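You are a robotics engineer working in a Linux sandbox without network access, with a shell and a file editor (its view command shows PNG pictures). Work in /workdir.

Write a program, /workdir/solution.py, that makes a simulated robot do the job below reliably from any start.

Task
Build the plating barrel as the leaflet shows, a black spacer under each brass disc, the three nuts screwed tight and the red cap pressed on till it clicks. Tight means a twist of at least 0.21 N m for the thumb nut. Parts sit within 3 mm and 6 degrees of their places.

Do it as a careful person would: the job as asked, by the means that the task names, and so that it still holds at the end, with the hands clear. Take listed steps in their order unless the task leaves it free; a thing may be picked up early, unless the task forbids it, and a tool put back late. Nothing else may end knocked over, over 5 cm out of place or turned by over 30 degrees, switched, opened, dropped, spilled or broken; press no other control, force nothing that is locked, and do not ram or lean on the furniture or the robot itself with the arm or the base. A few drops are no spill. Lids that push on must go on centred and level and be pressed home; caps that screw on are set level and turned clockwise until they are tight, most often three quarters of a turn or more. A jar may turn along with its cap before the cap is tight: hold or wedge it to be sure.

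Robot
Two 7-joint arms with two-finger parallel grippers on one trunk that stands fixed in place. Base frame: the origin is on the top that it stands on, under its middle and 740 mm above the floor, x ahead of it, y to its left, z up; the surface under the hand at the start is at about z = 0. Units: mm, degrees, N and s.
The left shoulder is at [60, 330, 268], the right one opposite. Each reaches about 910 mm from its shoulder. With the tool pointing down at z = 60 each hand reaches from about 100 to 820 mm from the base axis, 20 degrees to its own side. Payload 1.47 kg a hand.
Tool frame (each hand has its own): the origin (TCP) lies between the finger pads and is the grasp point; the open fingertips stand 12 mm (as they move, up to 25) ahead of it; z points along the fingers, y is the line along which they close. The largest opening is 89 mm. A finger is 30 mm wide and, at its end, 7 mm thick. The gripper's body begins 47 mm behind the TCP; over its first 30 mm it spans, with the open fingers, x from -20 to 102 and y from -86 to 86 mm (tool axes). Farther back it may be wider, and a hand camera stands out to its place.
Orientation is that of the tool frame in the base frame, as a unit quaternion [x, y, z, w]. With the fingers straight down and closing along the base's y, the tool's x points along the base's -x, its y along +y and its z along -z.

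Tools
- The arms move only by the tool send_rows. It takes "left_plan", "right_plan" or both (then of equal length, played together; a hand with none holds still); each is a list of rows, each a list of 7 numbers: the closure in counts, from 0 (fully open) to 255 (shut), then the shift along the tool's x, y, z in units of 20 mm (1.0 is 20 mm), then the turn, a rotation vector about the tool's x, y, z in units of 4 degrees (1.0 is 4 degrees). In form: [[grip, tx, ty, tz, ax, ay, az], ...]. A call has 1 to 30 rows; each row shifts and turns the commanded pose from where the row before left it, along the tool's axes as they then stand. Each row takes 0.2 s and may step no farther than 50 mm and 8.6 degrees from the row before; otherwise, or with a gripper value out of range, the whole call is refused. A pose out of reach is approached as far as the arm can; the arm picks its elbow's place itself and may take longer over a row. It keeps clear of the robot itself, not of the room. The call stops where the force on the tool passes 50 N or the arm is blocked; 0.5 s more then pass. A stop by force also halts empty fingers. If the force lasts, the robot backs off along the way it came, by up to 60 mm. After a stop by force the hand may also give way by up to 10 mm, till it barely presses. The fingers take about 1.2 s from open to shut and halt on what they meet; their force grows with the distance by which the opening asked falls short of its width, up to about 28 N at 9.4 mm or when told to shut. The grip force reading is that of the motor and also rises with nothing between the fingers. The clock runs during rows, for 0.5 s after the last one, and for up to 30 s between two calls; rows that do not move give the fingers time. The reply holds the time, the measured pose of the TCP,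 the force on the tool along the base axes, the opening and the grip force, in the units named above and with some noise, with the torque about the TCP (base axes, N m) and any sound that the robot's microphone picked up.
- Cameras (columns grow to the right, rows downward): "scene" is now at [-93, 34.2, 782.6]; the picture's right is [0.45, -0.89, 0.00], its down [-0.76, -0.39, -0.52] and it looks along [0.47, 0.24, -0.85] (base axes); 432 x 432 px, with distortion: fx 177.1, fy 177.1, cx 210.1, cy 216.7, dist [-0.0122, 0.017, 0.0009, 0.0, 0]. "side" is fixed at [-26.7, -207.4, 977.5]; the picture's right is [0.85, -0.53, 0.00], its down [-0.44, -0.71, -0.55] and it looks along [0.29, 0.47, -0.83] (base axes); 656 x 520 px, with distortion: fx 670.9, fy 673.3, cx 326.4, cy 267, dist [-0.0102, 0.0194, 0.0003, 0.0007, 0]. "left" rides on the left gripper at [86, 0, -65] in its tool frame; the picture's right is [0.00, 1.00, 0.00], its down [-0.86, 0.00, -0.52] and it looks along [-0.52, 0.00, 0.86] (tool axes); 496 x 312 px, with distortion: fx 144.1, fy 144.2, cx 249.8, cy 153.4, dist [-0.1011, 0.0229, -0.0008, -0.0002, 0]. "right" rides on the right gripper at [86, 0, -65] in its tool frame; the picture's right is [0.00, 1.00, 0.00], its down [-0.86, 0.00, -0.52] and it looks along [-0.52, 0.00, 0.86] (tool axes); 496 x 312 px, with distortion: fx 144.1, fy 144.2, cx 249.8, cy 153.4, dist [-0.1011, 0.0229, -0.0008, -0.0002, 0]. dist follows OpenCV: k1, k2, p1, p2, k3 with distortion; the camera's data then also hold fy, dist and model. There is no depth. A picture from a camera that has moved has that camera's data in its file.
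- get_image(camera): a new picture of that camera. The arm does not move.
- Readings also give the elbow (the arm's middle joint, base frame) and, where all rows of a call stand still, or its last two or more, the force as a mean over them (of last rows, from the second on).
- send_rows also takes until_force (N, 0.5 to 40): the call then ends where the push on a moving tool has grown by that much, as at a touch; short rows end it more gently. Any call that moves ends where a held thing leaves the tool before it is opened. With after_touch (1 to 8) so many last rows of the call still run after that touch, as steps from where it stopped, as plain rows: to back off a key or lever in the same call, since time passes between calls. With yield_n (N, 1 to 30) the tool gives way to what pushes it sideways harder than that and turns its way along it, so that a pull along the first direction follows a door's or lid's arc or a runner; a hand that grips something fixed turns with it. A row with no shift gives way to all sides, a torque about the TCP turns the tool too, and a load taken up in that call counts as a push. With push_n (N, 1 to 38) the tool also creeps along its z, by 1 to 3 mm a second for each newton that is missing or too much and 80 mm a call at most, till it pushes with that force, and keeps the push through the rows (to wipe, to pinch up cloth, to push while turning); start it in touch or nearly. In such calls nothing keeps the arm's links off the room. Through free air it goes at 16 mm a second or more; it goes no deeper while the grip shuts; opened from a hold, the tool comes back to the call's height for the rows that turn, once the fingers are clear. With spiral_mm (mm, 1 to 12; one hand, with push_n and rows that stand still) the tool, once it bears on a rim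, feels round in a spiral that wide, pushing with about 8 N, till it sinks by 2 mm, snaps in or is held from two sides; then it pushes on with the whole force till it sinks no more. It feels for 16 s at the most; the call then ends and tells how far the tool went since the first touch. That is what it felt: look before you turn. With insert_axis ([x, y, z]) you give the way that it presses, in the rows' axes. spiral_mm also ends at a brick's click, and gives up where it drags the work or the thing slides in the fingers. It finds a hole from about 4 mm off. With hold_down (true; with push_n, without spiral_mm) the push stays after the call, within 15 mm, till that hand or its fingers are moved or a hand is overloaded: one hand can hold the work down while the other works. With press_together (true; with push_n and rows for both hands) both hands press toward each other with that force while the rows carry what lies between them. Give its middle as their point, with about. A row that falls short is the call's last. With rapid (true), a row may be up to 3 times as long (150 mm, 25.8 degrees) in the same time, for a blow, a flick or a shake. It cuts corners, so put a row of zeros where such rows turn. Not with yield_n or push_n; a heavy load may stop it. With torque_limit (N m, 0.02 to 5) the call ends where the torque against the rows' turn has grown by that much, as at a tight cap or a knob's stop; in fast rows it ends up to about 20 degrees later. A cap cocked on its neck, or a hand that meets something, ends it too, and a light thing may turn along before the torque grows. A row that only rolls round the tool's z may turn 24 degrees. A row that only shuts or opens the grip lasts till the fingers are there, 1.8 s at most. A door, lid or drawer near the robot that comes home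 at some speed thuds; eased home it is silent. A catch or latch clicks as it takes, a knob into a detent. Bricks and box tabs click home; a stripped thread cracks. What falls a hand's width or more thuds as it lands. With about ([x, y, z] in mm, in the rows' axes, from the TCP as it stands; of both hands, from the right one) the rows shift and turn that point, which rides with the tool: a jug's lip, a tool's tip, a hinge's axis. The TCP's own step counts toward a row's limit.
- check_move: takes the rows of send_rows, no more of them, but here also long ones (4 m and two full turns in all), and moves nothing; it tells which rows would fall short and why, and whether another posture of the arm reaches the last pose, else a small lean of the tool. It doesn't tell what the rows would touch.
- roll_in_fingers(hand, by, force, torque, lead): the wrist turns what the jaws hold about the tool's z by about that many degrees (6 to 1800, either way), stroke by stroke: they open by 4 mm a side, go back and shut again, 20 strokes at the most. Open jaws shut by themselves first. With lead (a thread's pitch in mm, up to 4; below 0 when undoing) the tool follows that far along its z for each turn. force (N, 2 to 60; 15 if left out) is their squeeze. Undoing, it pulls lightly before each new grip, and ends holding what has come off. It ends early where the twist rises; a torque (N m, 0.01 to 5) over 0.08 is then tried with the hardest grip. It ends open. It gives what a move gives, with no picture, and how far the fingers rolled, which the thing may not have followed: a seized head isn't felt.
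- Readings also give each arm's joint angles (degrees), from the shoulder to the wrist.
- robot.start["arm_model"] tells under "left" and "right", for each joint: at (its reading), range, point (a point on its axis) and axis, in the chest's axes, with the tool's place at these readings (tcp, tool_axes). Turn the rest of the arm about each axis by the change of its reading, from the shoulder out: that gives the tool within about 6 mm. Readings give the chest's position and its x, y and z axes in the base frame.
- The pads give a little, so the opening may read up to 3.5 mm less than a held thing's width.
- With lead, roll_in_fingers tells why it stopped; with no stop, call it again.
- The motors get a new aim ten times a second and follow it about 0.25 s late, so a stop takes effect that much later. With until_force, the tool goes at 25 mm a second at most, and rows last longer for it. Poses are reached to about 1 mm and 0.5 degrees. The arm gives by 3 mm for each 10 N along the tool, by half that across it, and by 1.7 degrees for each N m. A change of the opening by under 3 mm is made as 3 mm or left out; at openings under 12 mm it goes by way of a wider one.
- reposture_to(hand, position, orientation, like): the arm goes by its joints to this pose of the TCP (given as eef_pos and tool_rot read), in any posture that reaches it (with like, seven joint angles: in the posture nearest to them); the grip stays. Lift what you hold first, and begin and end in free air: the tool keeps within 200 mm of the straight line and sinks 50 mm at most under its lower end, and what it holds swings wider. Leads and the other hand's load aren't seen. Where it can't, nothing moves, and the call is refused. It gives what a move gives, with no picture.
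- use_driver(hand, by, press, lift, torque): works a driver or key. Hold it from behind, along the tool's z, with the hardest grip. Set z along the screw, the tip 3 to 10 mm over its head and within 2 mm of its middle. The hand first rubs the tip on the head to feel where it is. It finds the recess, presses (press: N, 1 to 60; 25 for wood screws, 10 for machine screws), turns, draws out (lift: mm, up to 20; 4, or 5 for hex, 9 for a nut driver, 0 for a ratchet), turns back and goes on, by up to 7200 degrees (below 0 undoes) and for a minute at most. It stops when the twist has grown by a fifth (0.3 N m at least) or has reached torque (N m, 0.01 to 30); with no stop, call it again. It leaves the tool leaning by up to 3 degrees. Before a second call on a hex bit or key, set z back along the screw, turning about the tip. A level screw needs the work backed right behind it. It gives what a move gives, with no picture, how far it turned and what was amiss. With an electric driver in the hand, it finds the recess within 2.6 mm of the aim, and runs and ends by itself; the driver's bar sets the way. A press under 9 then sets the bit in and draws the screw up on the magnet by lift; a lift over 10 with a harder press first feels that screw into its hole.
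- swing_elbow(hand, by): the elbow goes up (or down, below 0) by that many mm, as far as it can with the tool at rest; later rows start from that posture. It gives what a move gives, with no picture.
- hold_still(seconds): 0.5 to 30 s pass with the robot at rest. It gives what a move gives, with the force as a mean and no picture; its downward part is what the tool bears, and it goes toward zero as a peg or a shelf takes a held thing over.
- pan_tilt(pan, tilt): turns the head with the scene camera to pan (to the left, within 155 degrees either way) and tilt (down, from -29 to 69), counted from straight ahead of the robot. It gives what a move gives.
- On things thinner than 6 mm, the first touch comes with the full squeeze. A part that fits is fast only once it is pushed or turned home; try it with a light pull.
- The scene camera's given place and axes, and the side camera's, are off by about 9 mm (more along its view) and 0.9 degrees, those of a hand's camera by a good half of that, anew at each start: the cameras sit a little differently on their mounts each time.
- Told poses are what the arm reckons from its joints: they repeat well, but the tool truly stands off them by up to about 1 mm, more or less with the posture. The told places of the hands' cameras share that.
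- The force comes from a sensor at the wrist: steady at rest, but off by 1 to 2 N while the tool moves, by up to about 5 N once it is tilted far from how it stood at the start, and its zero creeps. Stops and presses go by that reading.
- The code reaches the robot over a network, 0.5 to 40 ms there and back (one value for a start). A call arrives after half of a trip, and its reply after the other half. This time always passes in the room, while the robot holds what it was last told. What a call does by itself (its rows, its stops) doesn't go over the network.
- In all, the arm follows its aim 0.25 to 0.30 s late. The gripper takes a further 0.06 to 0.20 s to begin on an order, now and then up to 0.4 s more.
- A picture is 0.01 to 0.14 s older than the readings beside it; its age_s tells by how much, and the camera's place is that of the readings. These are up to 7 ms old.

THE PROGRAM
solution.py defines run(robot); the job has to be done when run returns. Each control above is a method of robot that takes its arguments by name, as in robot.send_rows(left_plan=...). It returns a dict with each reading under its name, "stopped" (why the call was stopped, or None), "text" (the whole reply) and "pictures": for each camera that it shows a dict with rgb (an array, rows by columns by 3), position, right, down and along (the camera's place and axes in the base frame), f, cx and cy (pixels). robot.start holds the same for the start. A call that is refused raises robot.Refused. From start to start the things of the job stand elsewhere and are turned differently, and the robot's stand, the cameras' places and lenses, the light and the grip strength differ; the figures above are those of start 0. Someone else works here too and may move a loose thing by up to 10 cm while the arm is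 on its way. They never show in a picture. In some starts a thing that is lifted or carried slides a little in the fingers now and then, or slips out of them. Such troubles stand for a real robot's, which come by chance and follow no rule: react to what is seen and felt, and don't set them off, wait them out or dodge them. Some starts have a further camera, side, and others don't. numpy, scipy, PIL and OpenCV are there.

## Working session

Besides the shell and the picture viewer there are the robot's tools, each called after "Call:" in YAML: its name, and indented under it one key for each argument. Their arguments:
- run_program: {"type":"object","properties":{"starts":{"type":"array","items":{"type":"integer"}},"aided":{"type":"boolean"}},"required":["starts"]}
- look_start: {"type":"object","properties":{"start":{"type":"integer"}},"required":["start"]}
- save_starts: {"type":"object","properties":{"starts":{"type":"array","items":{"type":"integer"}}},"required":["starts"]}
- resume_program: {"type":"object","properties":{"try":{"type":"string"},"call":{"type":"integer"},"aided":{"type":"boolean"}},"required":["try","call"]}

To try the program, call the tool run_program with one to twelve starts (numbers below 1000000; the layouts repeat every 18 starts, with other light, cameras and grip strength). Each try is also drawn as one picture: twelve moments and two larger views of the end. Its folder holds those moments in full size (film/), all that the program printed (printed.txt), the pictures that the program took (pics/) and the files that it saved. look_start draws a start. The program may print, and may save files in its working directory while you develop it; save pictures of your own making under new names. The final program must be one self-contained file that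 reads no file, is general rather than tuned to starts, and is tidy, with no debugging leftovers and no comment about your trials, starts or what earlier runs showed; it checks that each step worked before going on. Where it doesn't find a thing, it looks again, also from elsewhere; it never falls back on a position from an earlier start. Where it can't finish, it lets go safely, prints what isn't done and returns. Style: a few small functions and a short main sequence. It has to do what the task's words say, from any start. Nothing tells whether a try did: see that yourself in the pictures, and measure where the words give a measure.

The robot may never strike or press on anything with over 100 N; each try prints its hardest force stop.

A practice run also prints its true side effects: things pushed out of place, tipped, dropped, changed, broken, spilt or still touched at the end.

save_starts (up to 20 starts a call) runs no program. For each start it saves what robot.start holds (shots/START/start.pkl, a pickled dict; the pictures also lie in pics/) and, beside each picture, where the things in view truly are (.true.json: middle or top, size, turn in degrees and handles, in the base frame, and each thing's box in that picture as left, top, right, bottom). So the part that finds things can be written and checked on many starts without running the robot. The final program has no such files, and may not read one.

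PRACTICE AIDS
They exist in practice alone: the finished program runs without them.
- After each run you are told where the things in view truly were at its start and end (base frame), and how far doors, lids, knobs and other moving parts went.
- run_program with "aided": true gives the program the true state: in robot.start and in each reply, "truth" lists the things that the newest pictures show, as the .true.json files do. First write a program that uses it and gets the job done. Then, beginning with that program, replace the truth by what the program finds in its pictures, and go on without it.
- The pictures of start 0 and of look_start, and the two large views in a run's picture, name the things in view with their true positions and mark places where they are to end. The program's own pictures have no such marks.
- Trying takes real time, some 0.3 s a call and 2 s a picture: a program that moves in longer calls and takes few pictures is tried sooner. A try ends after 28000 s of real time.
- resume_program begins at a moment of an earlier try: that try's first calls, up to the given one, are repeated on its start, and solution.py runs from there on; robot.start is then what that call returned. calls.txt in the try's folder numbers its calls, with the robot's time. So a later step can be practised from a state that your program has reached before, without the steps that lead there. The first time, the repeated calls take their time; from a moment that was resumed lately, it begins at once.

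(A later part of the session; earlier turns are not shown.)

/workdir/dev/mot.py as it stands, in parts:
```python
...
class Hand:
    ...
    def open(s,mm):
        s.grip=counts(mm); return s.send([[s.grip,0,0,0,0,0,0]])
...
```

View /workdir/runs/046_start56/film.png

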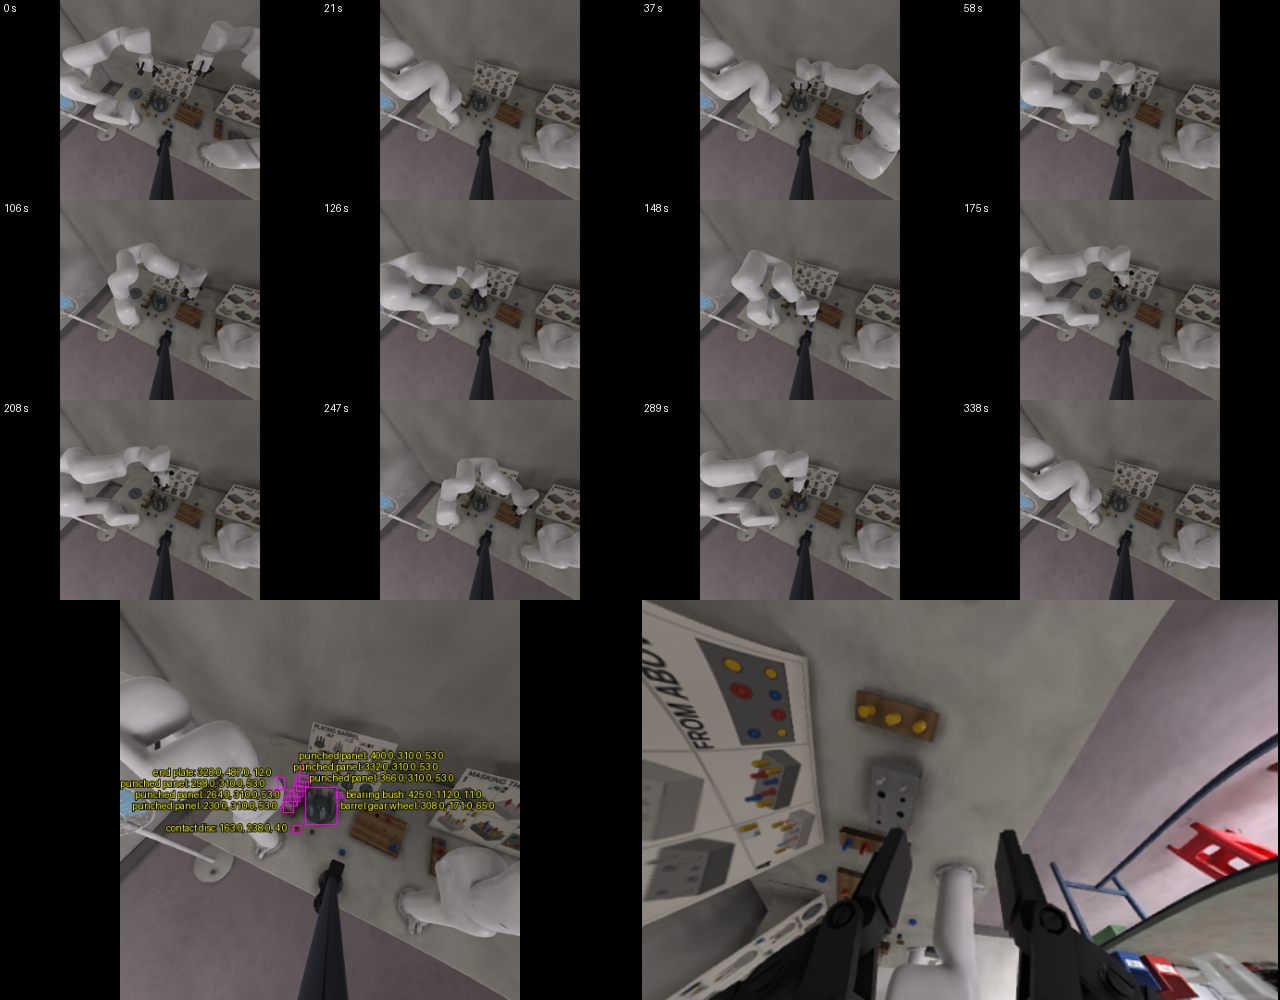

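```bash
cd /workdir && cat src/60_handle.py && sed -n 150,200p runs/046_start56/calls.txt | cut -c1-200; cat runs/046_start56/printed.txt | tail -20; ls runs/046_start56/pics | tail -60
```

```text
FEEL = [(0, 0), (1.3, 0), (-1.3, 0), (0, 1.3), (0, -1.3), (2.6, 0), (-2.6, 0), (1.5, 1.5), (-1.5, -1.5), (1.5, -1.5),
        (-1.5, 1.5), (0, 2.6), (0, -2.6)]


class Hold:
    """A thing between the fingers, and how it sits there."""

    def __init__(self, bench, arm, thing, lean, pos, rot, width):
        self.bench, self.arm, self.thing, self.lean, self.width = bench, arm, thing, lean, width
        self.offset = (thing.pose[:3] - pos) @ rot * [1, 0, 1]
        self.twist = wrap(thing.pose[3] - bearing(rot[:, 0])) if thing.name.startswith("lying") else 0
        self.sight_line, self.slid, self.slack = -rot[2], 0, thing.solids[-1][3] - thing.kind.tips + 1
        self.misses = 0

    def pose(self):
        return np.array([*(self.arm.pos + self.arm.rot @ self.offset), bearing(self.arm.rot[:, 0]) + self.twist])

    def tool(self, pose, z):
        """The tool's pose that puts the thing's foot at height z over a pose."""
        rot = pointing(pose[3] - self.twist, self.lean)
        return at_height(pose, z) - rot @ self.offset, rot

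    def lower(self, pose, z, speed, force):
        return self.arm.lower(at_height(pose, z) - self.arm.rot @ self.offset, speed, force)

    def check(self):
        if self.thing.kind.turns and self.arm.opening > 3:  # a part that lay askew may settle between the fingers
            self.width = float(self.arm.opening)
        if self.arm.opening < self.width - 2.5:
            self.bench.hold = None
            raise Lost(self.thing)

    def measure(self, picture):
        """See how the thing sits. The camera tells that only across its line of sight; if low, it has slid down."""
        kind, pose = self.thing.kind, self.pose()
        if self.thing.name == "plate":  # it may have turned as well, which shows at its nearest hole
            spin = np.degrees(scan(picture, kind.lip, LIGHT, pose, unit(pose[3] + 90), 10)[0] / 61.5)
            self.twist += spin * (abs(spin) > 1.5)
            pose = self.pose()
        lip, ahead = placed(kind.lip, pose)[:, :3].mean(0) - picture.camera()[0], unit(pose[3])
        self.sight_line = lip @ self.arm.rot / -lip[2]
        shift, score = scan(picture, kind.lip, kind.channel, pose, ahead, 14)
        if score > 0.03 and (abs(shift) > 1.5 or self.thing.name == "panel"):
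            self.offset += shift * ahead @ self.arm.rot
            if shift > 1.5:
                self.slip(shift * lip[2] / (lip @ ahead))

    def slip(self, drop):
        """Take the thing to be so much farther along the line of sight, if the fingers could still hold it there."""
        if -1.5 < self.slid + drop < self.slack:
            self.slid, self.offset = self.slid + drop, self.offset + self.sight_line * drop

    def touches(self, z):
        """The thing's foot has met something at this height: that settles where on the line of sight it is."""
        if abs(self.pose()[2] - z) > 1.5:
            self.slip(self.pose()[2] - z)

    def quarter_turn(self):
        """From now on carry a fallen part with the tool leaning the other way, which turns the part toward upright."""
        name, before, after, angle = self.thing.kind.turns
        middle = self.offset + before * pointing(0, self.lean)[2]
        self.twist = 90 if self.thing.name == "lying panel" else 180 * (self.lean < 0)
        self.lean -= angle * np.sign(self.lean)
        up = pointing(0, self.lean)[2]
        corner = min(up @ [x, 0, 25] for x in (-15, 15))
        self.offset, self.sight_line = middle - up * max(after, middle @ up - corner + 1), -up
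        self.thing.become(name, self.thing.pose)

    def release(self):
        self.arm.fingers(max(14, self.width + 9))
        self.bench.hold = None
        self.arm.slide(self.arm.pos + 20 * UP, step=10)


def locate(bench, thing, pictures, reach=14):
    """Bring a thing's pose up to date from pictures that should show it."""
    turning = thing.kind.period > 15
    pose = search(pictures, thing.shape, thing.kind.channel, thing.pose, reach,
                  (-4, -2, 0, 2, 4) if turning else (0,))[0]
    pose, support = fit(pictures, thing.shape, thing.kind.channel, pose, (0, 1, 3) if turning else (0, 1))
    if support < 0.2:
        raise Lost(thing)
    bench.move(thing, pose)


def locate_racked(bench, panel, picture):
    """Seen edge on, a panel's ends are unclear: its place along the slot is taken from the rack."""
    rack = bench.named("rack")[0]
    rack.shape = box(70, 216, 30, 1, 0)
    locate(bench, rack, [picture], 10)
    shift, score = scan(picture, panel.shape, LIGHT, panel.pose, unit(panel.pose[3] + 90), 4)
    if score < 0.03:
        raise Lost(panel)
    panel.pose = panel.at(0, shift)


def pick(bench, options):
    _, arm, thing, _, lean, pos, rot = approach(bench, options)
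    before, fell = thing.pose, bool(thing.kind.turns)
    if thing in bench.racked():
        locate_racked(bench, thing, arm.look())
    elif not fell and thing.name != "panel":
        locate(bench, thing, [arm.look()])
    if thing.name == "rod" and thing.pose[2]:
        bench.rod_hole = thing.pose
    spin = turn((thing.pose - before)[3] * UP)
    pos, rot = thing.pose[:3] + spin @ (pos - before[:3]), spin @ rot
    arm.slide(pos + (45 if fell else 30) * UP, rot, step=10)
    if arm.lower(pos, 10 if fell else 25) or fell:
        arm.fingers(0)
        if arm.opening > 3 if fell else abs(arm.opening - thing.kind.width) < 2:
            bench.hold = Hold(bench, arm, thing, lean, arm.pos, arm.rot, float(arm.opening))
            bench.remove(thing)
            arm.slide(arm.pos + 30 * UP, step=8)
            arm.rise()
            return bench.hold.check()
        arm.fingers(thing.kind.width + 14)
    arm.slide(arm.pos + 30 * UP, step=10)
    raise Lost(thing)


def set_aside(bench, holds=None):
    """Put the held part down where it can be taken again with one of these holds."""
    hold = bench.hold
    plan = hover(bench, list(islice(rests(bench, hold, holds), 12)))
    hold.check()
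    hold.thing.pose = pose = np.r_[plan.thing.pose[:3], plan.heading + hold.twist]
    if pose[2]:
        seat(hold, enter(hold, pose, 18 if hold.thing.name == "rod" else 32))
    else:
        hold.arm.slide(*hold.tool(pose, 100), step=20)
        seat(hold, pose, 100, 8)
    bench.things.append(hold.thing)


def routes(bench, goal):
    """The ways to pick up a part for this place, the best first; and the cost of each hold that can set it there."""
    leans = goal.kind.leans if goal.name == "panel" else (0,)
    holds = {(plan.arm, plan.lean): plan.cost for plan in plans(bench, goal, product(bench.arms, leans))[::-1]}
    if goal.name == "nut":
        holds = {hold: cost for hold, cost in holds.items() if sweep(bench, hold[0], goal.pose)[1] > 70}
    options = [plan._replace(cost=plan.cost + holds.get((plan.arm, plan.lean), min(holds.values()) + 12))
               for part in bench.named(goal.name) if holds for plan in grips(bench, part)]
    options = [plan for plan in options if plan.thing not in bench.racked()] or options
    return sorted(options, key=lambda plan: plan.cost), holds


def drag(bench, shift):
    """Draw the wheel along the bench by what stands out of its middle."""
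    name, z = bench.handle
    _, arm, handle, heading, *_ = hover(
        bench, plans(bench, Thing(name, bench.wheel.at(0, 0, z)), product(bench.arms, [0])), 44)
    arm.slide(at_height(arm.pos, 215), step=30)
    locate(bench, bench.wheel, [arm.look()])
    handle.pose = start = bench.wheel.at(0, 0, z)
    arm.slide(grasp(handle, heading)[0] + 25 * UP, step=10)
    if arm.lower(grasp(handle, heading)[0]):
        arm.fingers(0)
        arm.slide(arm.pos + shift, step=3, until_force=8)
        arm.fingers(44)
        bench.wheel.pose[:2] = arm.pos[:2]
    bench.find_again(bench.wheel)
    bench.dragged += at_height(bench.wheel.pose - start, 0)


def roomier(bench, name, place):
    """The shift of the wheel that makes a part easiest to bring, or None if it is easy enough as it is."""
    def effort():
        return min([plan.cost for plan in routes(bench, Thing(name, wheel.at(*place)))[0]], default=99)

    wheel, start, best = bench.wheel, bench.wheel.pose, None
    least, others = effort(), [thing for thing in bench.things if thing is not wheel]
    for reach, angle in product((35, 70, 105), range(0, 360, 30)):
        wheel.pose = start + [*reach * unit(angle), 0]
        if least > 21 and clearance(np.linspace(start, wheel.pose, 6)[1:, :3], others).min() > 84:
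            cost = effort() + 3 + reach / 35
            if cost < least:
                least, best = cost, reach * unit(angle)
    wheel.pose = start
    return best


def fetch(bench, name, place):
    """Get a part into a hand and above its place (x, y, z, yaw) on the wheel; gives the place as the hand is turned."""
    shift = roomier(bench, name, place) if bench.handle and not bench.hold else None
    if shift is not None:
        drag(bench, shift)
    goal = Thing(name, bench.wheel.at(*place))
    options, holds = routes(bench, goal)
    if not bench.hold:
        pick(bench, options)
    if (bench.hold.arm, bench.hold.lean) not in holds:
        set_aside(bench, holds)
        pick(bench, plans(bench, bench.things[-1], holds))
    inward = (bench.wheel.pose - goal.pose)[:3]  # the camera sees most from over the wheel's middle
    plan = hover(bench, sorted(plans(bench, goal, held=bench.hold),
                               key=lambda plan: plan.cost - inward @ unit(plan.heading) / 10))
    bench.hold.check()
    return (*place[:3], plan.heading + bench.hold.twist - bench.wheel.pose[3])


def sight(bench, place, z):
    """Come down to height z over the place; see where exactly it is, and how the part sits in the fingers."""
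    hold = bench.hold
    hold.arm.slide(at_height(hold.arm.pos, z), step=30)
    hold.check()
    picture = hold.arm.look()
    if hold.thing.name != "plate":
        locate(bench, bench.wheel, [picture])
    hold.measure(picture)
    return bench.wheel.at(*place)


def gauge(hold, pose, rim):
    """The rod's holes are too shallow to tell a slid rod from a stuck one, so it first touches down beside them."""
    beside = pose + [*10 * hold.arm.rot[:, 1], 0]
    hold.arm.slide(*hold.tool(beside, min(rim + 7 + hold.slack, hold.pose()[2])), step=20)
    hold.lower(beside, rim - hold.slid - 3, 12, 3)
    hold.touches(rim)
    hold.arm.slide(hold.arm.pos + 5 * UP, step=5)


def enter(hold, pose, rim, depth=6):
    """Bring the thing's foot in, at least so deep below a rim at that height, feeling about for the way in."""
    if hold.thing.name == "rod":
        gauge(hold, pose, rim)
    hold.arm.slide(*hold.tool(pose, min(rim + 7 + hold.slack, hold.pose()[2])), step=20)
    for shift in FEEL:
        aim = pose + [*(pointing(bearing(hold.arm.rot[:, 0])) @ [*shift, 0]), 0]
        if hold.lower(aim, rim + 2.5, 15, 4):
            hold.lower(aim, rim - depth - 3, 7, 4)
        if rim - depth < hold.pose()[2] < rim - 4:
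            hold.lower(aim, rim - depth - 3, 7, 9)
        hold.check()
        if hold.pose()[2] < rim - depth:
            return aim
        hold.touches(rim)
        hold.arm.slide(hold.arm.pos + 5 * UP, step=5)
    hold.misses += 1
    raise Trouble(f"the {hold.thing.name} will not go in")


def seat(hold, pose, play=16, beyond=0.5):
    """Lower the thing till it touches, at most `play` above its pose, or is a little beyond it; and let go."""
    if hold.lower(pose, pose[2] + 4, 25, 8):
        hold.lower(pose, pose[2] - beyond, 7, 5)
    hold.check()
    if hold.pose()[2] > pose[2] + play:
        raise Trouble(f"the {hold.thing.name} will not go home")
    hold.release()


def shows(picture, thing):
    shape = {"plate": PLATE, "panel": PANEL}.get(thing.name, thing.shape)  # what the wheel leaves in sight of them
    pose, score = search([picture], shape, thing.kind.channel, thing.pose, 2)
    return score + fit([picture], shape, thing.kind.channel, pose, (2,))[1] > (0.45 if thing.name == "plate" else 0.7)


def confirm(bench, name, place):
    """Look whether the part just let go of sits in its place on the wheel; if in doubt, look again from all round."""
    arm = bench.working
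    arm.rise(215)
    if not shows(arm.look(), Thing(name, bench.wheel.at(*place))):
        bench.find_again(bench.wheel)
        part = Thing(name, bench.wheel.at(*place))
        if not any(shows(picture, part) for picture in bench.circle(arm, bench.wheel.pose[:3])):
            raise Lost(part)
150 241.3 s send_rows
151 243.9 s reposture_to
152 243.9 s check_move
153 246.7 s send_rows
154 246.8 s get_image
155 248.0 s send_rows
156 249.8 s send_rows
157 251.0 s send_rows
158 252.4 s send_rows
159 254.0 s send_rows
160 255.8 s reposture_to
161 255.9 s check_move
162 257.1 s send_rows
163 257.1 s get_image
164 258.3 s send_rows
165 259.9 s send_rows
166 262.3 s send_rows
167 264.8 s send_rows
168 266.2 s send_rows
169 269.1 s reposture_to
170 269.1 s get_image
171 271.9 s reposture_to
172 271.9 s get_image
173 274.8 s reposture_to
174 274.8 s get_image
175 276.9 s reposture_to
176 279.1 s reposture_to
177 279.2 s get_image
178 281.7 s reposture_to
179 281.7 s get_image
180 283.4 s reposture_to
181 283.4 s get_image
182 286.8 s reposture_to
183 286.8 s get_image
184 289.5 s reposture_to
185 289.5 s get_image
186 291.9 s reposture_to
187 292.0 s get_image
188 294.3 s reposture_to
189 297.8 s reposture_to
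190 297.8 s get_image
191 300.3 s reposture_to
192 300.3 s get_image
193 304.5 s reposture_to
194 304.5 s get_image
195 306.2 s reposture_to
196 306.2 s get_image
197 311.3 s send_rows
198 316.1 s reposture_to
199 316.1 s check_move
200 317.9 s send_rows
Trouble: the disc is not where it should be.
Stopped because the disc is nowhere to be seen. Not done: disc 2, spacer 3, disc 3, panel 1, panel 2, panel 3, panel 4, panel 5, panel 6, end plate, nut 1, nut 2, nut 3, bush, cap, putting the barrel back.
074_left.json
074_left.png
077_left.json
077_left.png
092_left.json
092_left.png
099_left.json
099_left.png
110_left.json
110_left.png
120_left.json
120_left.png
127_left.json
127_left.png
137_left.json
137_left.png
147_left.json
147_left.png
154_left.json
154_left.png
164_left.json
164_left.png
174_left.json
174_left.png
181_left.json
181_left.png
190_left.json
190_left.png
198_left.json
198_left.png
200_left.json
200_left.png
203_left.json
203_left.png
206_left.json
206_left.png
208_left.json
208_left.png
210_left.json
210_left.png
212_left.json
212_left.png
215_left.json
215_left.png
217_left.json
217_left.png
220_right.json
220_right.png
222_right.json
222_right.png
224_right.json
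224_right.png
227_right.json
227_right.png
233_right.json
233_right.png
240_right.json
240_right.png
246_right.json
246_right.png
```

```bash
cd /workdir && cat src/70_steps.py src/90_main.py
```

```text
PITCH = 1.25
TIGHT = 0.21


def fit_rod(bench):
    place = fetch(bench, "rod", (0, 0, 16, 0))
    bench.hold.arm.slide(*bench.hold.tool(sight(bench, place, TRAVEL), 150))
    seat(bench.hold, enter(bench.hold, sight(bench, place, 190), 26))
    bench.wheel.shape = wheel_shape()
    confirm(bench, "rod", place)
    bench.handle = "rod", 2


def thread(bench, name, z):
    """Slip a spacer or a disc over the rod, as far down as the hand can follow it; it slides the rest of the way."""
    place = fetch(bench, name, (0, 0, max(z, 78.5), 0))
    seat(bench.hold, enter(bench.hold, sight(bench, place, 220), 147))
    confirm(bench, name, (0, 0, z, 0))


def fit_panel(bench, angle):
    if bench.named("stray panel") and not bench.hold and not panel_at_hand(bench):
        raise Lost(bench.named("stray panel")[0])
    place = fetch(bench, "panel", slot_place(angle))
    seat(bench.hold, enter(bench.hold, sight(bench, place, 255), 107.5, 12))
    bench.wheel.shape = wheel_shape(bench.filled + [angle])
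    confirm(bench, "panel", place)
    bench.filled.append(angle)


def fit_plate(bench):
    """The plate hides the wheel from the hand that holds it, so that hand looks at the wheel first."""
    goal, bench.wheel.shape = Thing("plate", bench.wheel.at(0, 0, 107.5)), wheel_shape(bench.filled)
    if not bench.hold:
        options, holds = routes(bench, goal)
        carrier = options[0].arm if options else None
        arm = hover(bench, sorted(plans(bench, goal, holds), key=lambda plan: plan.arm is not carrier)).arm
        arm.slide(at_height(arm.pos, 200), step=30)
        locate(bench, bench.wheel, [arm.look()])
    place = fetch(bench, "plate", (0, 0, 107.5, 0))
    seat(bench.hold, enter(bench.hold, sight(bench, place, 200), 131), 4)
    bench.wheel.shape = np.vstack([placed(PLATE, [0, 0, 107.5, 0]), copies(ring(3.5, 130, 1, 117.5, (61.5, 0)), STUDS)])
    bench.wheel.solids = bench.wheel.solids + [(0, 0, 76, 135)]
    confirm(bench, "plate", place)
    bench.handle = "rod", 32


def tighten(arm, rest, twists):
    """Turn slowly and bear down, so that the barrel stays put; True once the nut has twice taken enough twist."""
    arm.send([[arm.grip, 0, 0, 0, 0, 0, 0]] * 4, push_n=6)
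    for _ in range(5):
        arm.roll(12, 2, push_n=6)
        twists.append(arm.torque[2] - rest)
        spare = 0.05 if len(twists) < 15 else 0.02  # less for a grip that keeps slipping on the knurl
        if sum(twist > TIGHT + spare for twist in twists) > 1:
            return True
    return False


def screw(bench, hold, pose):
    """Spin the nut down its stud, stroke by stroke, till it bears on the plate; then turn it tight."""
    arm, top, turned, seated, twists = hold.arm, hold.arm.pos[2], 0, False, []
    first, angle = sweep(bench, arm, pose)
    while turned < 3600:
        if seated:
            if tighten(arm, rest, twists):
                return
            seated = max(twists[-3:]) > 0.1
        else:
            room = angle / 2 - wrap(first - bearing(arm.rot[:, 0]) - angle / 2)
            stroke, step = (min(room, 240), 8) if turned + room > 1900 else (room, 24)
            seated = arm.roll(stroke, step, push_n=3, torque_limit=0.1)["stopped"] and turned > 900
        arm.fingers(40)
        back = angle / 2 + wrap(first - bearing(arm.rot[:, 0]) - angle / 2)
        turned += back if turned else stroke
        arm.roll(-back)
        arm.slide(at_height(pose, top - min(turned * PITCH / 360, 4)), pointing(first), step=5)
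        rest = arm.torque[2]
        arm.fingers(0)
        hold.check()
    raise GiveUp("the nut does not get tight")


def fit_nut(bench, angle):
    place = fetch(bench, "nut", (*61.5 * unit(angle)[:2], 117.5, 0))
    hold = bench.hold
    pose = enter(hold, sight(bench, place, 215), 129.5, 2.8)
    try:
        screw(bench, hold, pose)
    finally:
        hold.release()
    hold.arm.rise(215)
    hold.arm.fly(hold.arm.pos, pointing(pose[3]))
    confirm(bench, "nut", place)


def fit_bush(bench):
    place = fetch(bench, "bush", (0, 0, 119.5, 0))
    seat(bench.hold, enter(bench.hold, enter(bench.hold, sight(bench, place, 225), 147), 131))
    confirm(bench, "bush", place)
    bench.handle = "bush", 119.5


def fit_cap(bench):
    """Push the cap onto the rod till it clicks and is home."""
    place = fetch(bench, "cap", (0, 0, 142, 0))
    hold, pose = bench.hold, sight(bench, place, 225)
    for shift in FEEL[:7]:
        aim, hold.arm.heard = pose + [*(hold.arm.rot @ [*shift, 0]), 0], ""
        hold.arm.slide(*hold.tool(aim, 156), step=20)
        hold.lower(aim, 128, 7, 20)
        hold.check()
        if "snap" in hold.arm.heard or hold.pose()[2] < 143.5:
            hold.release()
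            return confirm(bench, "cap", place)
    raise Trouble("the cap does not click")


def put_back(bench):
    """Return the barrel to its place, if it had to be drawn aside."""
    if flat(bench.dragged) > 25:
        drag(bench, -bench.dragged)
    if flat(bench.dragged) > 40:
        raise Trouble("the barrel is not back in its place")
def persist(bench, step, *details):
    """Do a step. After a mishap, put down what is held or find what has gone astray, and try again another way."""
    mishap, astray = None, {}
    for _ in range(10):
        try:
            if mishap and bench.hold and "wheel" not in astray:
                set_aside(bench)
            for name in reversed(list(astray)):
                recover(bench, astray[name])
                del astray[name]
            return step(bench, *details)
        except Trouble as trouble:
            print(f"Trouble: {trouble}.")
            mishap = trouble
            bench.failed += [bench.plan] if bench.plan else []
            if isinstance(trouble, Lost):
                astray[trouble.thing.name.split()[-1]] = trouble.thing
    raise GiveUp(mishap)


def let_go(bench):
    """Put down what is held: in a free place, or else on whatever is below."""
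    with suppress(Trouble):
        set_aside(bench)
    if bench.hold:
        with suppress(Trouble):
            bench.hold.lower(bench.hold.pose(), 0, 25, 4)
        bench.hold.release()


def run(robot):
    steps = [("finding the parts", Bench.survey), ("rod", fit_rod)]
    for layer in range(3):
        steps += [(f"spacer {layer + 1}", thread, "spacer", 30 + 24 * layer),
                  (f"disc {layer + 1}", thread, "disc", 46 + 24 * layer)]
    steps += [(f"panel {count}", fit_panel, angle) for count, angle in enumerate(SLOTS, 1)] + [("end plate", fit_plate)]
    steps += [(f"nut {count}", fit_nut, angle) for count, angle in enumerate(STUDS, 1)]
    steps += [("bush", fit_bush), ("cap", fit_cap), ("putting the barrel back", put_back)]
    bench = Bench(robot)
    try:
        while steps:
            persist(bench, *steps[0][1:])
            steps.pop(0)
        print("The plating barrel is built.")
    except Exception as reason:  # whatever went wrong, nothing may stay in a hand
        print(f"Stopped because {reason}. Not done: {', '.join(step[0] for step in steps)}.")
        if bench.hold:
            let_go(bench)
    bench.working.park()
```

```bash
cd /workdir && python3 -c "
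from PIL import Image
fs=['190_left','198_left','200_left','203_left']
ims=[Image.open(f'runs/046_start56/pics/{f}.png').convert('RGB') for f in fs]
w,h=ims[0].size
s=Image.new('RGB',(2*w*3//2,2*h*3//2))
for i,im in enumerate(ims): s.paste(im.resize((w*3//2,h*3//2),Image.LANCZOS),((i%2)*w*3//2,(i//2)*h*3//2))
s.save('view/a.png')
"; cat src/10_head.py src/20_arm.py src/65_recover.py
```

```text
"""Build the plating barrel with two arms, guided by the hand cameras and the force at the wrists.

Lengths are in mm and angles in degrees. A pose is (x, y, z, yaw) in the base frame.
"""
from collections import namedtuple
from contextlib import suppress
from itertools import chain, cycle, islice, product

import cv2
import numpy as np
from scipy.optimize import least_squares
from scipy.spatial.transform import Rotation

UP = np.array([0.0, 0.0, 1.0])
TRAVEL = 290


class GiveUp(Exception):
    """The job cannot go on."""


class Trouble(Exception):
    """A step did not work out, but may be tried again."""


class Lost(Trouble):
    """A thing is not where it was thought to be."""

    def __init__(self, thing):
        super().__init__(f"the {thing.name} is not where it should be")
        self.thing = thing


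def wrap(angle, period=360):
    return (angle + period / 2) % period - period / 2


def unit(angle):
    angle = np.radians(angle)
    return np.stack([np.cos(angle), np.sin(angle), 0 * angle], -1)


def bearing(vector):
    return np.degrees(np.arctan2(vector[..., 1], vector[..., 0]))


def flat(vector):
    return np.hypot(vector[..., 0], vector[..., 1])


def at_height(point, z):
    return np.array([point[0], point[1], z], float)


def turn(vector):
    return Rotation.from_rotvec(vector, degrees=True).as_matrix()


def pointing(heading, lean=0):
    """Tool axes with the fingers down, the camera toward `heading` and the wrist leaning that way."""
    return np.array([unit(heading), unit(heading - 90), -UP]).T @ turn([0, -lean, 0])
class Arm:
    """One arm: its latest readings, its kinematics and its plain moves."""

    def __init__(self, robot, side):
        model, chest = robot.start["arm_model"][side], np.array(robot.start["chest position"])
        self.robot, self.side, self.grip, self.heard = robot, side, 0.0, ""
        self.zero, self.limits, self.axes = (np.array(model[key], float) for key in ("at", "range", "axis"))
        self.pivots, self.tcp = model["point"] + chest, model["tcp"] + chest
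        self.tool, self.shoulder = np.array(model["tool_axes"]).T, self.pivots[0]
        self.outward = np.sign(self.shoulder[1])
        self.mount = np.zeros(6)
        self.note(robot.start)

    def note(self, reply):
        self.pos, quat, self.joints, self.opening, self.force, self.torque = (
            np.array(reply[f"{self.side}_{key}"], float)
            for key in ("eef_pos", "tool_rot", "joint angles", "opening", "contact_force", "torque"))
        self.rot = Rotation.from_quat(quat).as_matrix()
        self.heard += reply.get("heard") or ""
        return reply

    def forward(self, joints):
        rot, shift = np.eye(3), np.zeros(3)
        for pivot, step in zip(self.pivots, turn(self.axes * (joints - self.zero)[:, None])):
            rot, shift = rot @ step, shift + rot @ (pivot - step @ pivot)
        return rot @ self.tcp + shift, rot @ self.tool

    def posture(self, pos, rot):
        """Elbow-up joint angles for a tool pose, or None."""
        wrist = pos - 247 * rot[:, 2] - self.shoulder
        upper, fore, span = 297.7, 351.2, np.hypot(flat(wrist) - 76, wrist[2])
        if not 130 < span < 645:
            return None
        rise = np.arctan2(wrist[2], flat(wrist) - 76) + np.arccos((upper**2 + span**2 - fore**2) / (2 * upper * span))
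        lift = 79.8 - np.degrees(rise)
        bend = 202.9 - np.degrees(np.arccos((upper**2 + fore**2 - span**2) / (2 * upper * fore)))
        roll = self.outward * wrap(bearing(rot[:, 0]) - bearing(wrist))
        low, high = self.limits[:, 0] + 1.5, self.limits[:, 1] - 1.5
        seed = np.clip([-self.outward * bearing(wrist), lift, 0, bend, 0, 180 - bend - lift, roll], low + 1, high - 1)

        def miss(joints):
            there, axes = self.forward(joints)
            return np.r_[there - pos, 200 * (axes - rot).ravel(), 0.01 * joints[2]]

        found = least_squares(miss, seed, bounds=(low, high), max_nfev=30, xtol=1e-4)
        return found.x if np.linalg.norm(found.fun[:12]) < 1 else None

    def rolled(self, pos, roll):
        """Upright tool axes at a place, with the last joint at about `roll`."""
        return pointing(bearing(pos - self.shoulder) + self.outward * np.clip(roll, -150, 150))

    def fly(self, pos, rot):
        """Go through free air, if need be with the tool upright on the way; False if it can't."""
        if self.swing(pos, rot):
            return True
        if max(self.rot[2, 2], rot[2, 2]) > -0.99 and self.posture(pos, rot) is not None:
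            self.slide(self.pos, pointing(bearing(self.rot[:, 0])))
            if self.swing(pos, pointing(bearing(rot[:, 0]))):
                self.slide(pos, rot)
        return np.linalg.norm(self.pos - pos) < 4 and abs(self.rot - rot).max() < 0.03

    def swing(self, pos, rot, splits=2):
        """Move by the joints, in legs that keep near the straight line; False if it can't."""
        goal = self.posture(pos, rot)
        if goal is None:
            return False
        via, middle = (self.pos + pos) / 2, self.forward((self.joints + goal) / 2)[0]
        if splits and (np.linalg.norm(middle - via) > 170 or middle[0] > max(pos[0], self.pos[0], 440) + 10):
            out = via - self.shoulder
            via = via + unit(bearing(out)) * max(0, 230 - flat(out))
            if self.swing(via, self.rolled(via, (self.joints[6] + goal[6]) / 2), splits - 1):
                return self.swing(pos, rot, splits - 1)
        try:
            reply = self.note(self.robot.reposture_to(
                hand=self.side, position=pos.tolist(), like=goal.tolist(),
                orientation=Rotation.from_matrix(rot).as_quat().tolist()))
        except self.robot.Refused:
            return False
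        return not reply["stopped"]

    def rows(self, pos, rot=None, step=45):
        """Rows of at most `step` mm along the straight line to a pose."""
        spin = np.zeros(3) if rot is None else Rotation.from_matrix(self.rot.T @ rot).as_rotvec(degrees=True)
        way = self.rot.T @ (pos - self.pos)
        count = int(np.clip(np.ceil(max(np.linalg.norm(way) / step, np.linalg.norm(spin) / 8)), 1, 30))
        return [[self.grip, *(way @ turn(spin * i / count) / count / 20).tolist(), *(spin / count / 4).tolist()]
                for i in range(count)]

    def send(self, rows, **options):
        return self.note(self.robot.send_rows(**{f"{self.side}_plan": rows}, **options))

    def slide(self, pos, rot=None, step=45, **options):
        return self.send(self.rows(pos, rot, step), **options)

    def lower(self, pos, speed=25, force=6):
        """Go down gently; False if something is in the way."""
        limit = self.force[2] + force
        for _ in range(6):
            way = pos - self.pos
            way *= min(1, 6 * speed / np.linalg.norm(way))
            if self.slide(self.pos + way, step=speed / 5, until_force=force)["stopped"] or self.force[2] > limit:
                break
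            if self.pos[2] < pos[2] + 2:
                return True
        return False

    def roll(self, angle, step=24, **options):
        """Turn clockwise about the tool's own axis."""
        count = int(np.clip(np.ceil(abs(angle) / step), 1, 30))
        return self.send([[self.grip, 0, 0, 0, 0, 0, angle / count / 4]] * count, **options)

    def can_slide(self, pos):
        return "fall short" not in self.robot.check_move(**{f"{self.side}_plan": self.rows(pos, step=15)})["text"]

    def fingers(self, opening):
        """Open to so many mm; 0 squeezes as hard as the gripper can."""
        self.grip = float(np.clip((88.8 - opening) / 0.35, 0, 255)) if opening else 255.0
        self.send([[self.grip, 0, 0, 0, 0, 0, 0]])

    def look(self):
        return Picture(self, self.robot.get_image(camera=self.side)["pictures"][self.side])

    def rise(self, z=TRAVEL):
        if self.pos[2] < z - 5:
            self.slide(at_height(self.pos, z))

    def park(self):
        self.rise()
        rest = at_height(self.shoulder + 400 * unit(75 * self.outward), TRAVEL)
        return self.fly(rest, self.rolled(rest, self.joints[6]))
def close_views(bench, thing):
    pictures = []
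    for lean in (-35, 0, 20):
        with suppress(Trouble):
            pictures.append(approach(bench, plans(bench, thing, product(bench.arms, [lean]))).arm.look())
    return pictures


def judge(pictures, suspect, expected):
    """The posture whose outline fits a part best, the expected one if in doubt; with its pose and its score."""
    found = []
    for name in [suspect.name] if suspect.name.endswith("rod") else postures(suspect.name):
        kind = KINDS[name]
        pose, score = search(pictures, kind.shape, kind.channel, suspect.pose, 3 if name == "rod" else 8,
                             turns_to_try(name))
        pose, support = fit(pictures, kind.shape, kind.channel, pose, (0, 1, 3) if "lying" in name else (0, 1))
        found.append((score + support + 0.1 * (name == expected), name, pose, score))
    return max(found, key=lambda one: one[0])[1:]


def suspects(bench, thing, laid):
    """Where a part may be: where it was just laid, or where the pictures show something like it, in any posture."""
    if laid:
        yield thing
    pictures, tried = bench.views(thing.pose[:3]) + bench.overview(), []
    found = (one for name in postures(thing.name) for one in bench.spot_parts(pictures, name, 1))
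    for suspect, score in sorted(found, key=lambda one: -one[1]):
        if score > 0.08 and len(tried) < 4 and all(flat(suspect.pose - pose) > 20 for pose in tried):
            tried.append(suspect.pose)
            yield suspect


def seek(bench, thing, laid):
    """Find a part that has been moved, dropped or laid down, and see how it lies."""
    bench.remove(thing)
    for suspect in suspects(bench, thing, laid):
        name, pose, score = judge(close_views(bench, suspect) or bench.views(suspect.pose[:3]), suspect, thing.name)
        if score > 0.25:
            if suspect is thing and name == thing.name:  # its ends may look alike, but it lies as it was laid
                pose[3] = thing.pose[3] + wrap(pose[3] - thing.pose[3], 180)
            thing.become(name, pose)
            return bench.things.append(thing)
    raise GiveUp(f"the {thing.name} is nowhere to be seen")


def turning_holds(bench, name):
    """The holds on a fallen part after whose quarter turn there is somewhere to set it down."""
    holds = []
    for arm, lean in product(bench.arms, TURNING):
        trial = Thing(name, [0, 0, 0, 0])
        hold = Hold(bench, arm, trial, lean, *grasp(trial, 0, lean), trial.kind.width)
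        hold.quarter_turn()
        holds += [(arm, lean)] * any(rests(bench, hold))
    if not holds:
        raise GiveUp(f"there is no room to stand the {name} up")
    return holds


def recover(bench, thing):
    """Find a thing again. A part that has fallen over is brought into the open and stood up by quarter turns."""
    if thing.name in ("wheel", "plate", "rack"):
        return bench.find_again(thing)
    if thing.name.endswith("panel"):
        return stand_panel(bench, thing)
    for moves in range(8):
        seek(bench, thing, moves > 0)
        if not thing.kind.turns:
            return
        turning = plans(bench, thing, turning_holds(bench, thing.name)) if margin(bench, thing) > 0 else []
        pick(bench, turning[:5] + grips(bench, thing))
        if bench.hold.lean in TURNING:
            bench.hold.quarter_turn()
        set_aside(bench, turning_holds(bench, thing.name) if thing.kind.turns else None)
    raise GiveUp(f"the {thing.name} cannot be stood up")
```

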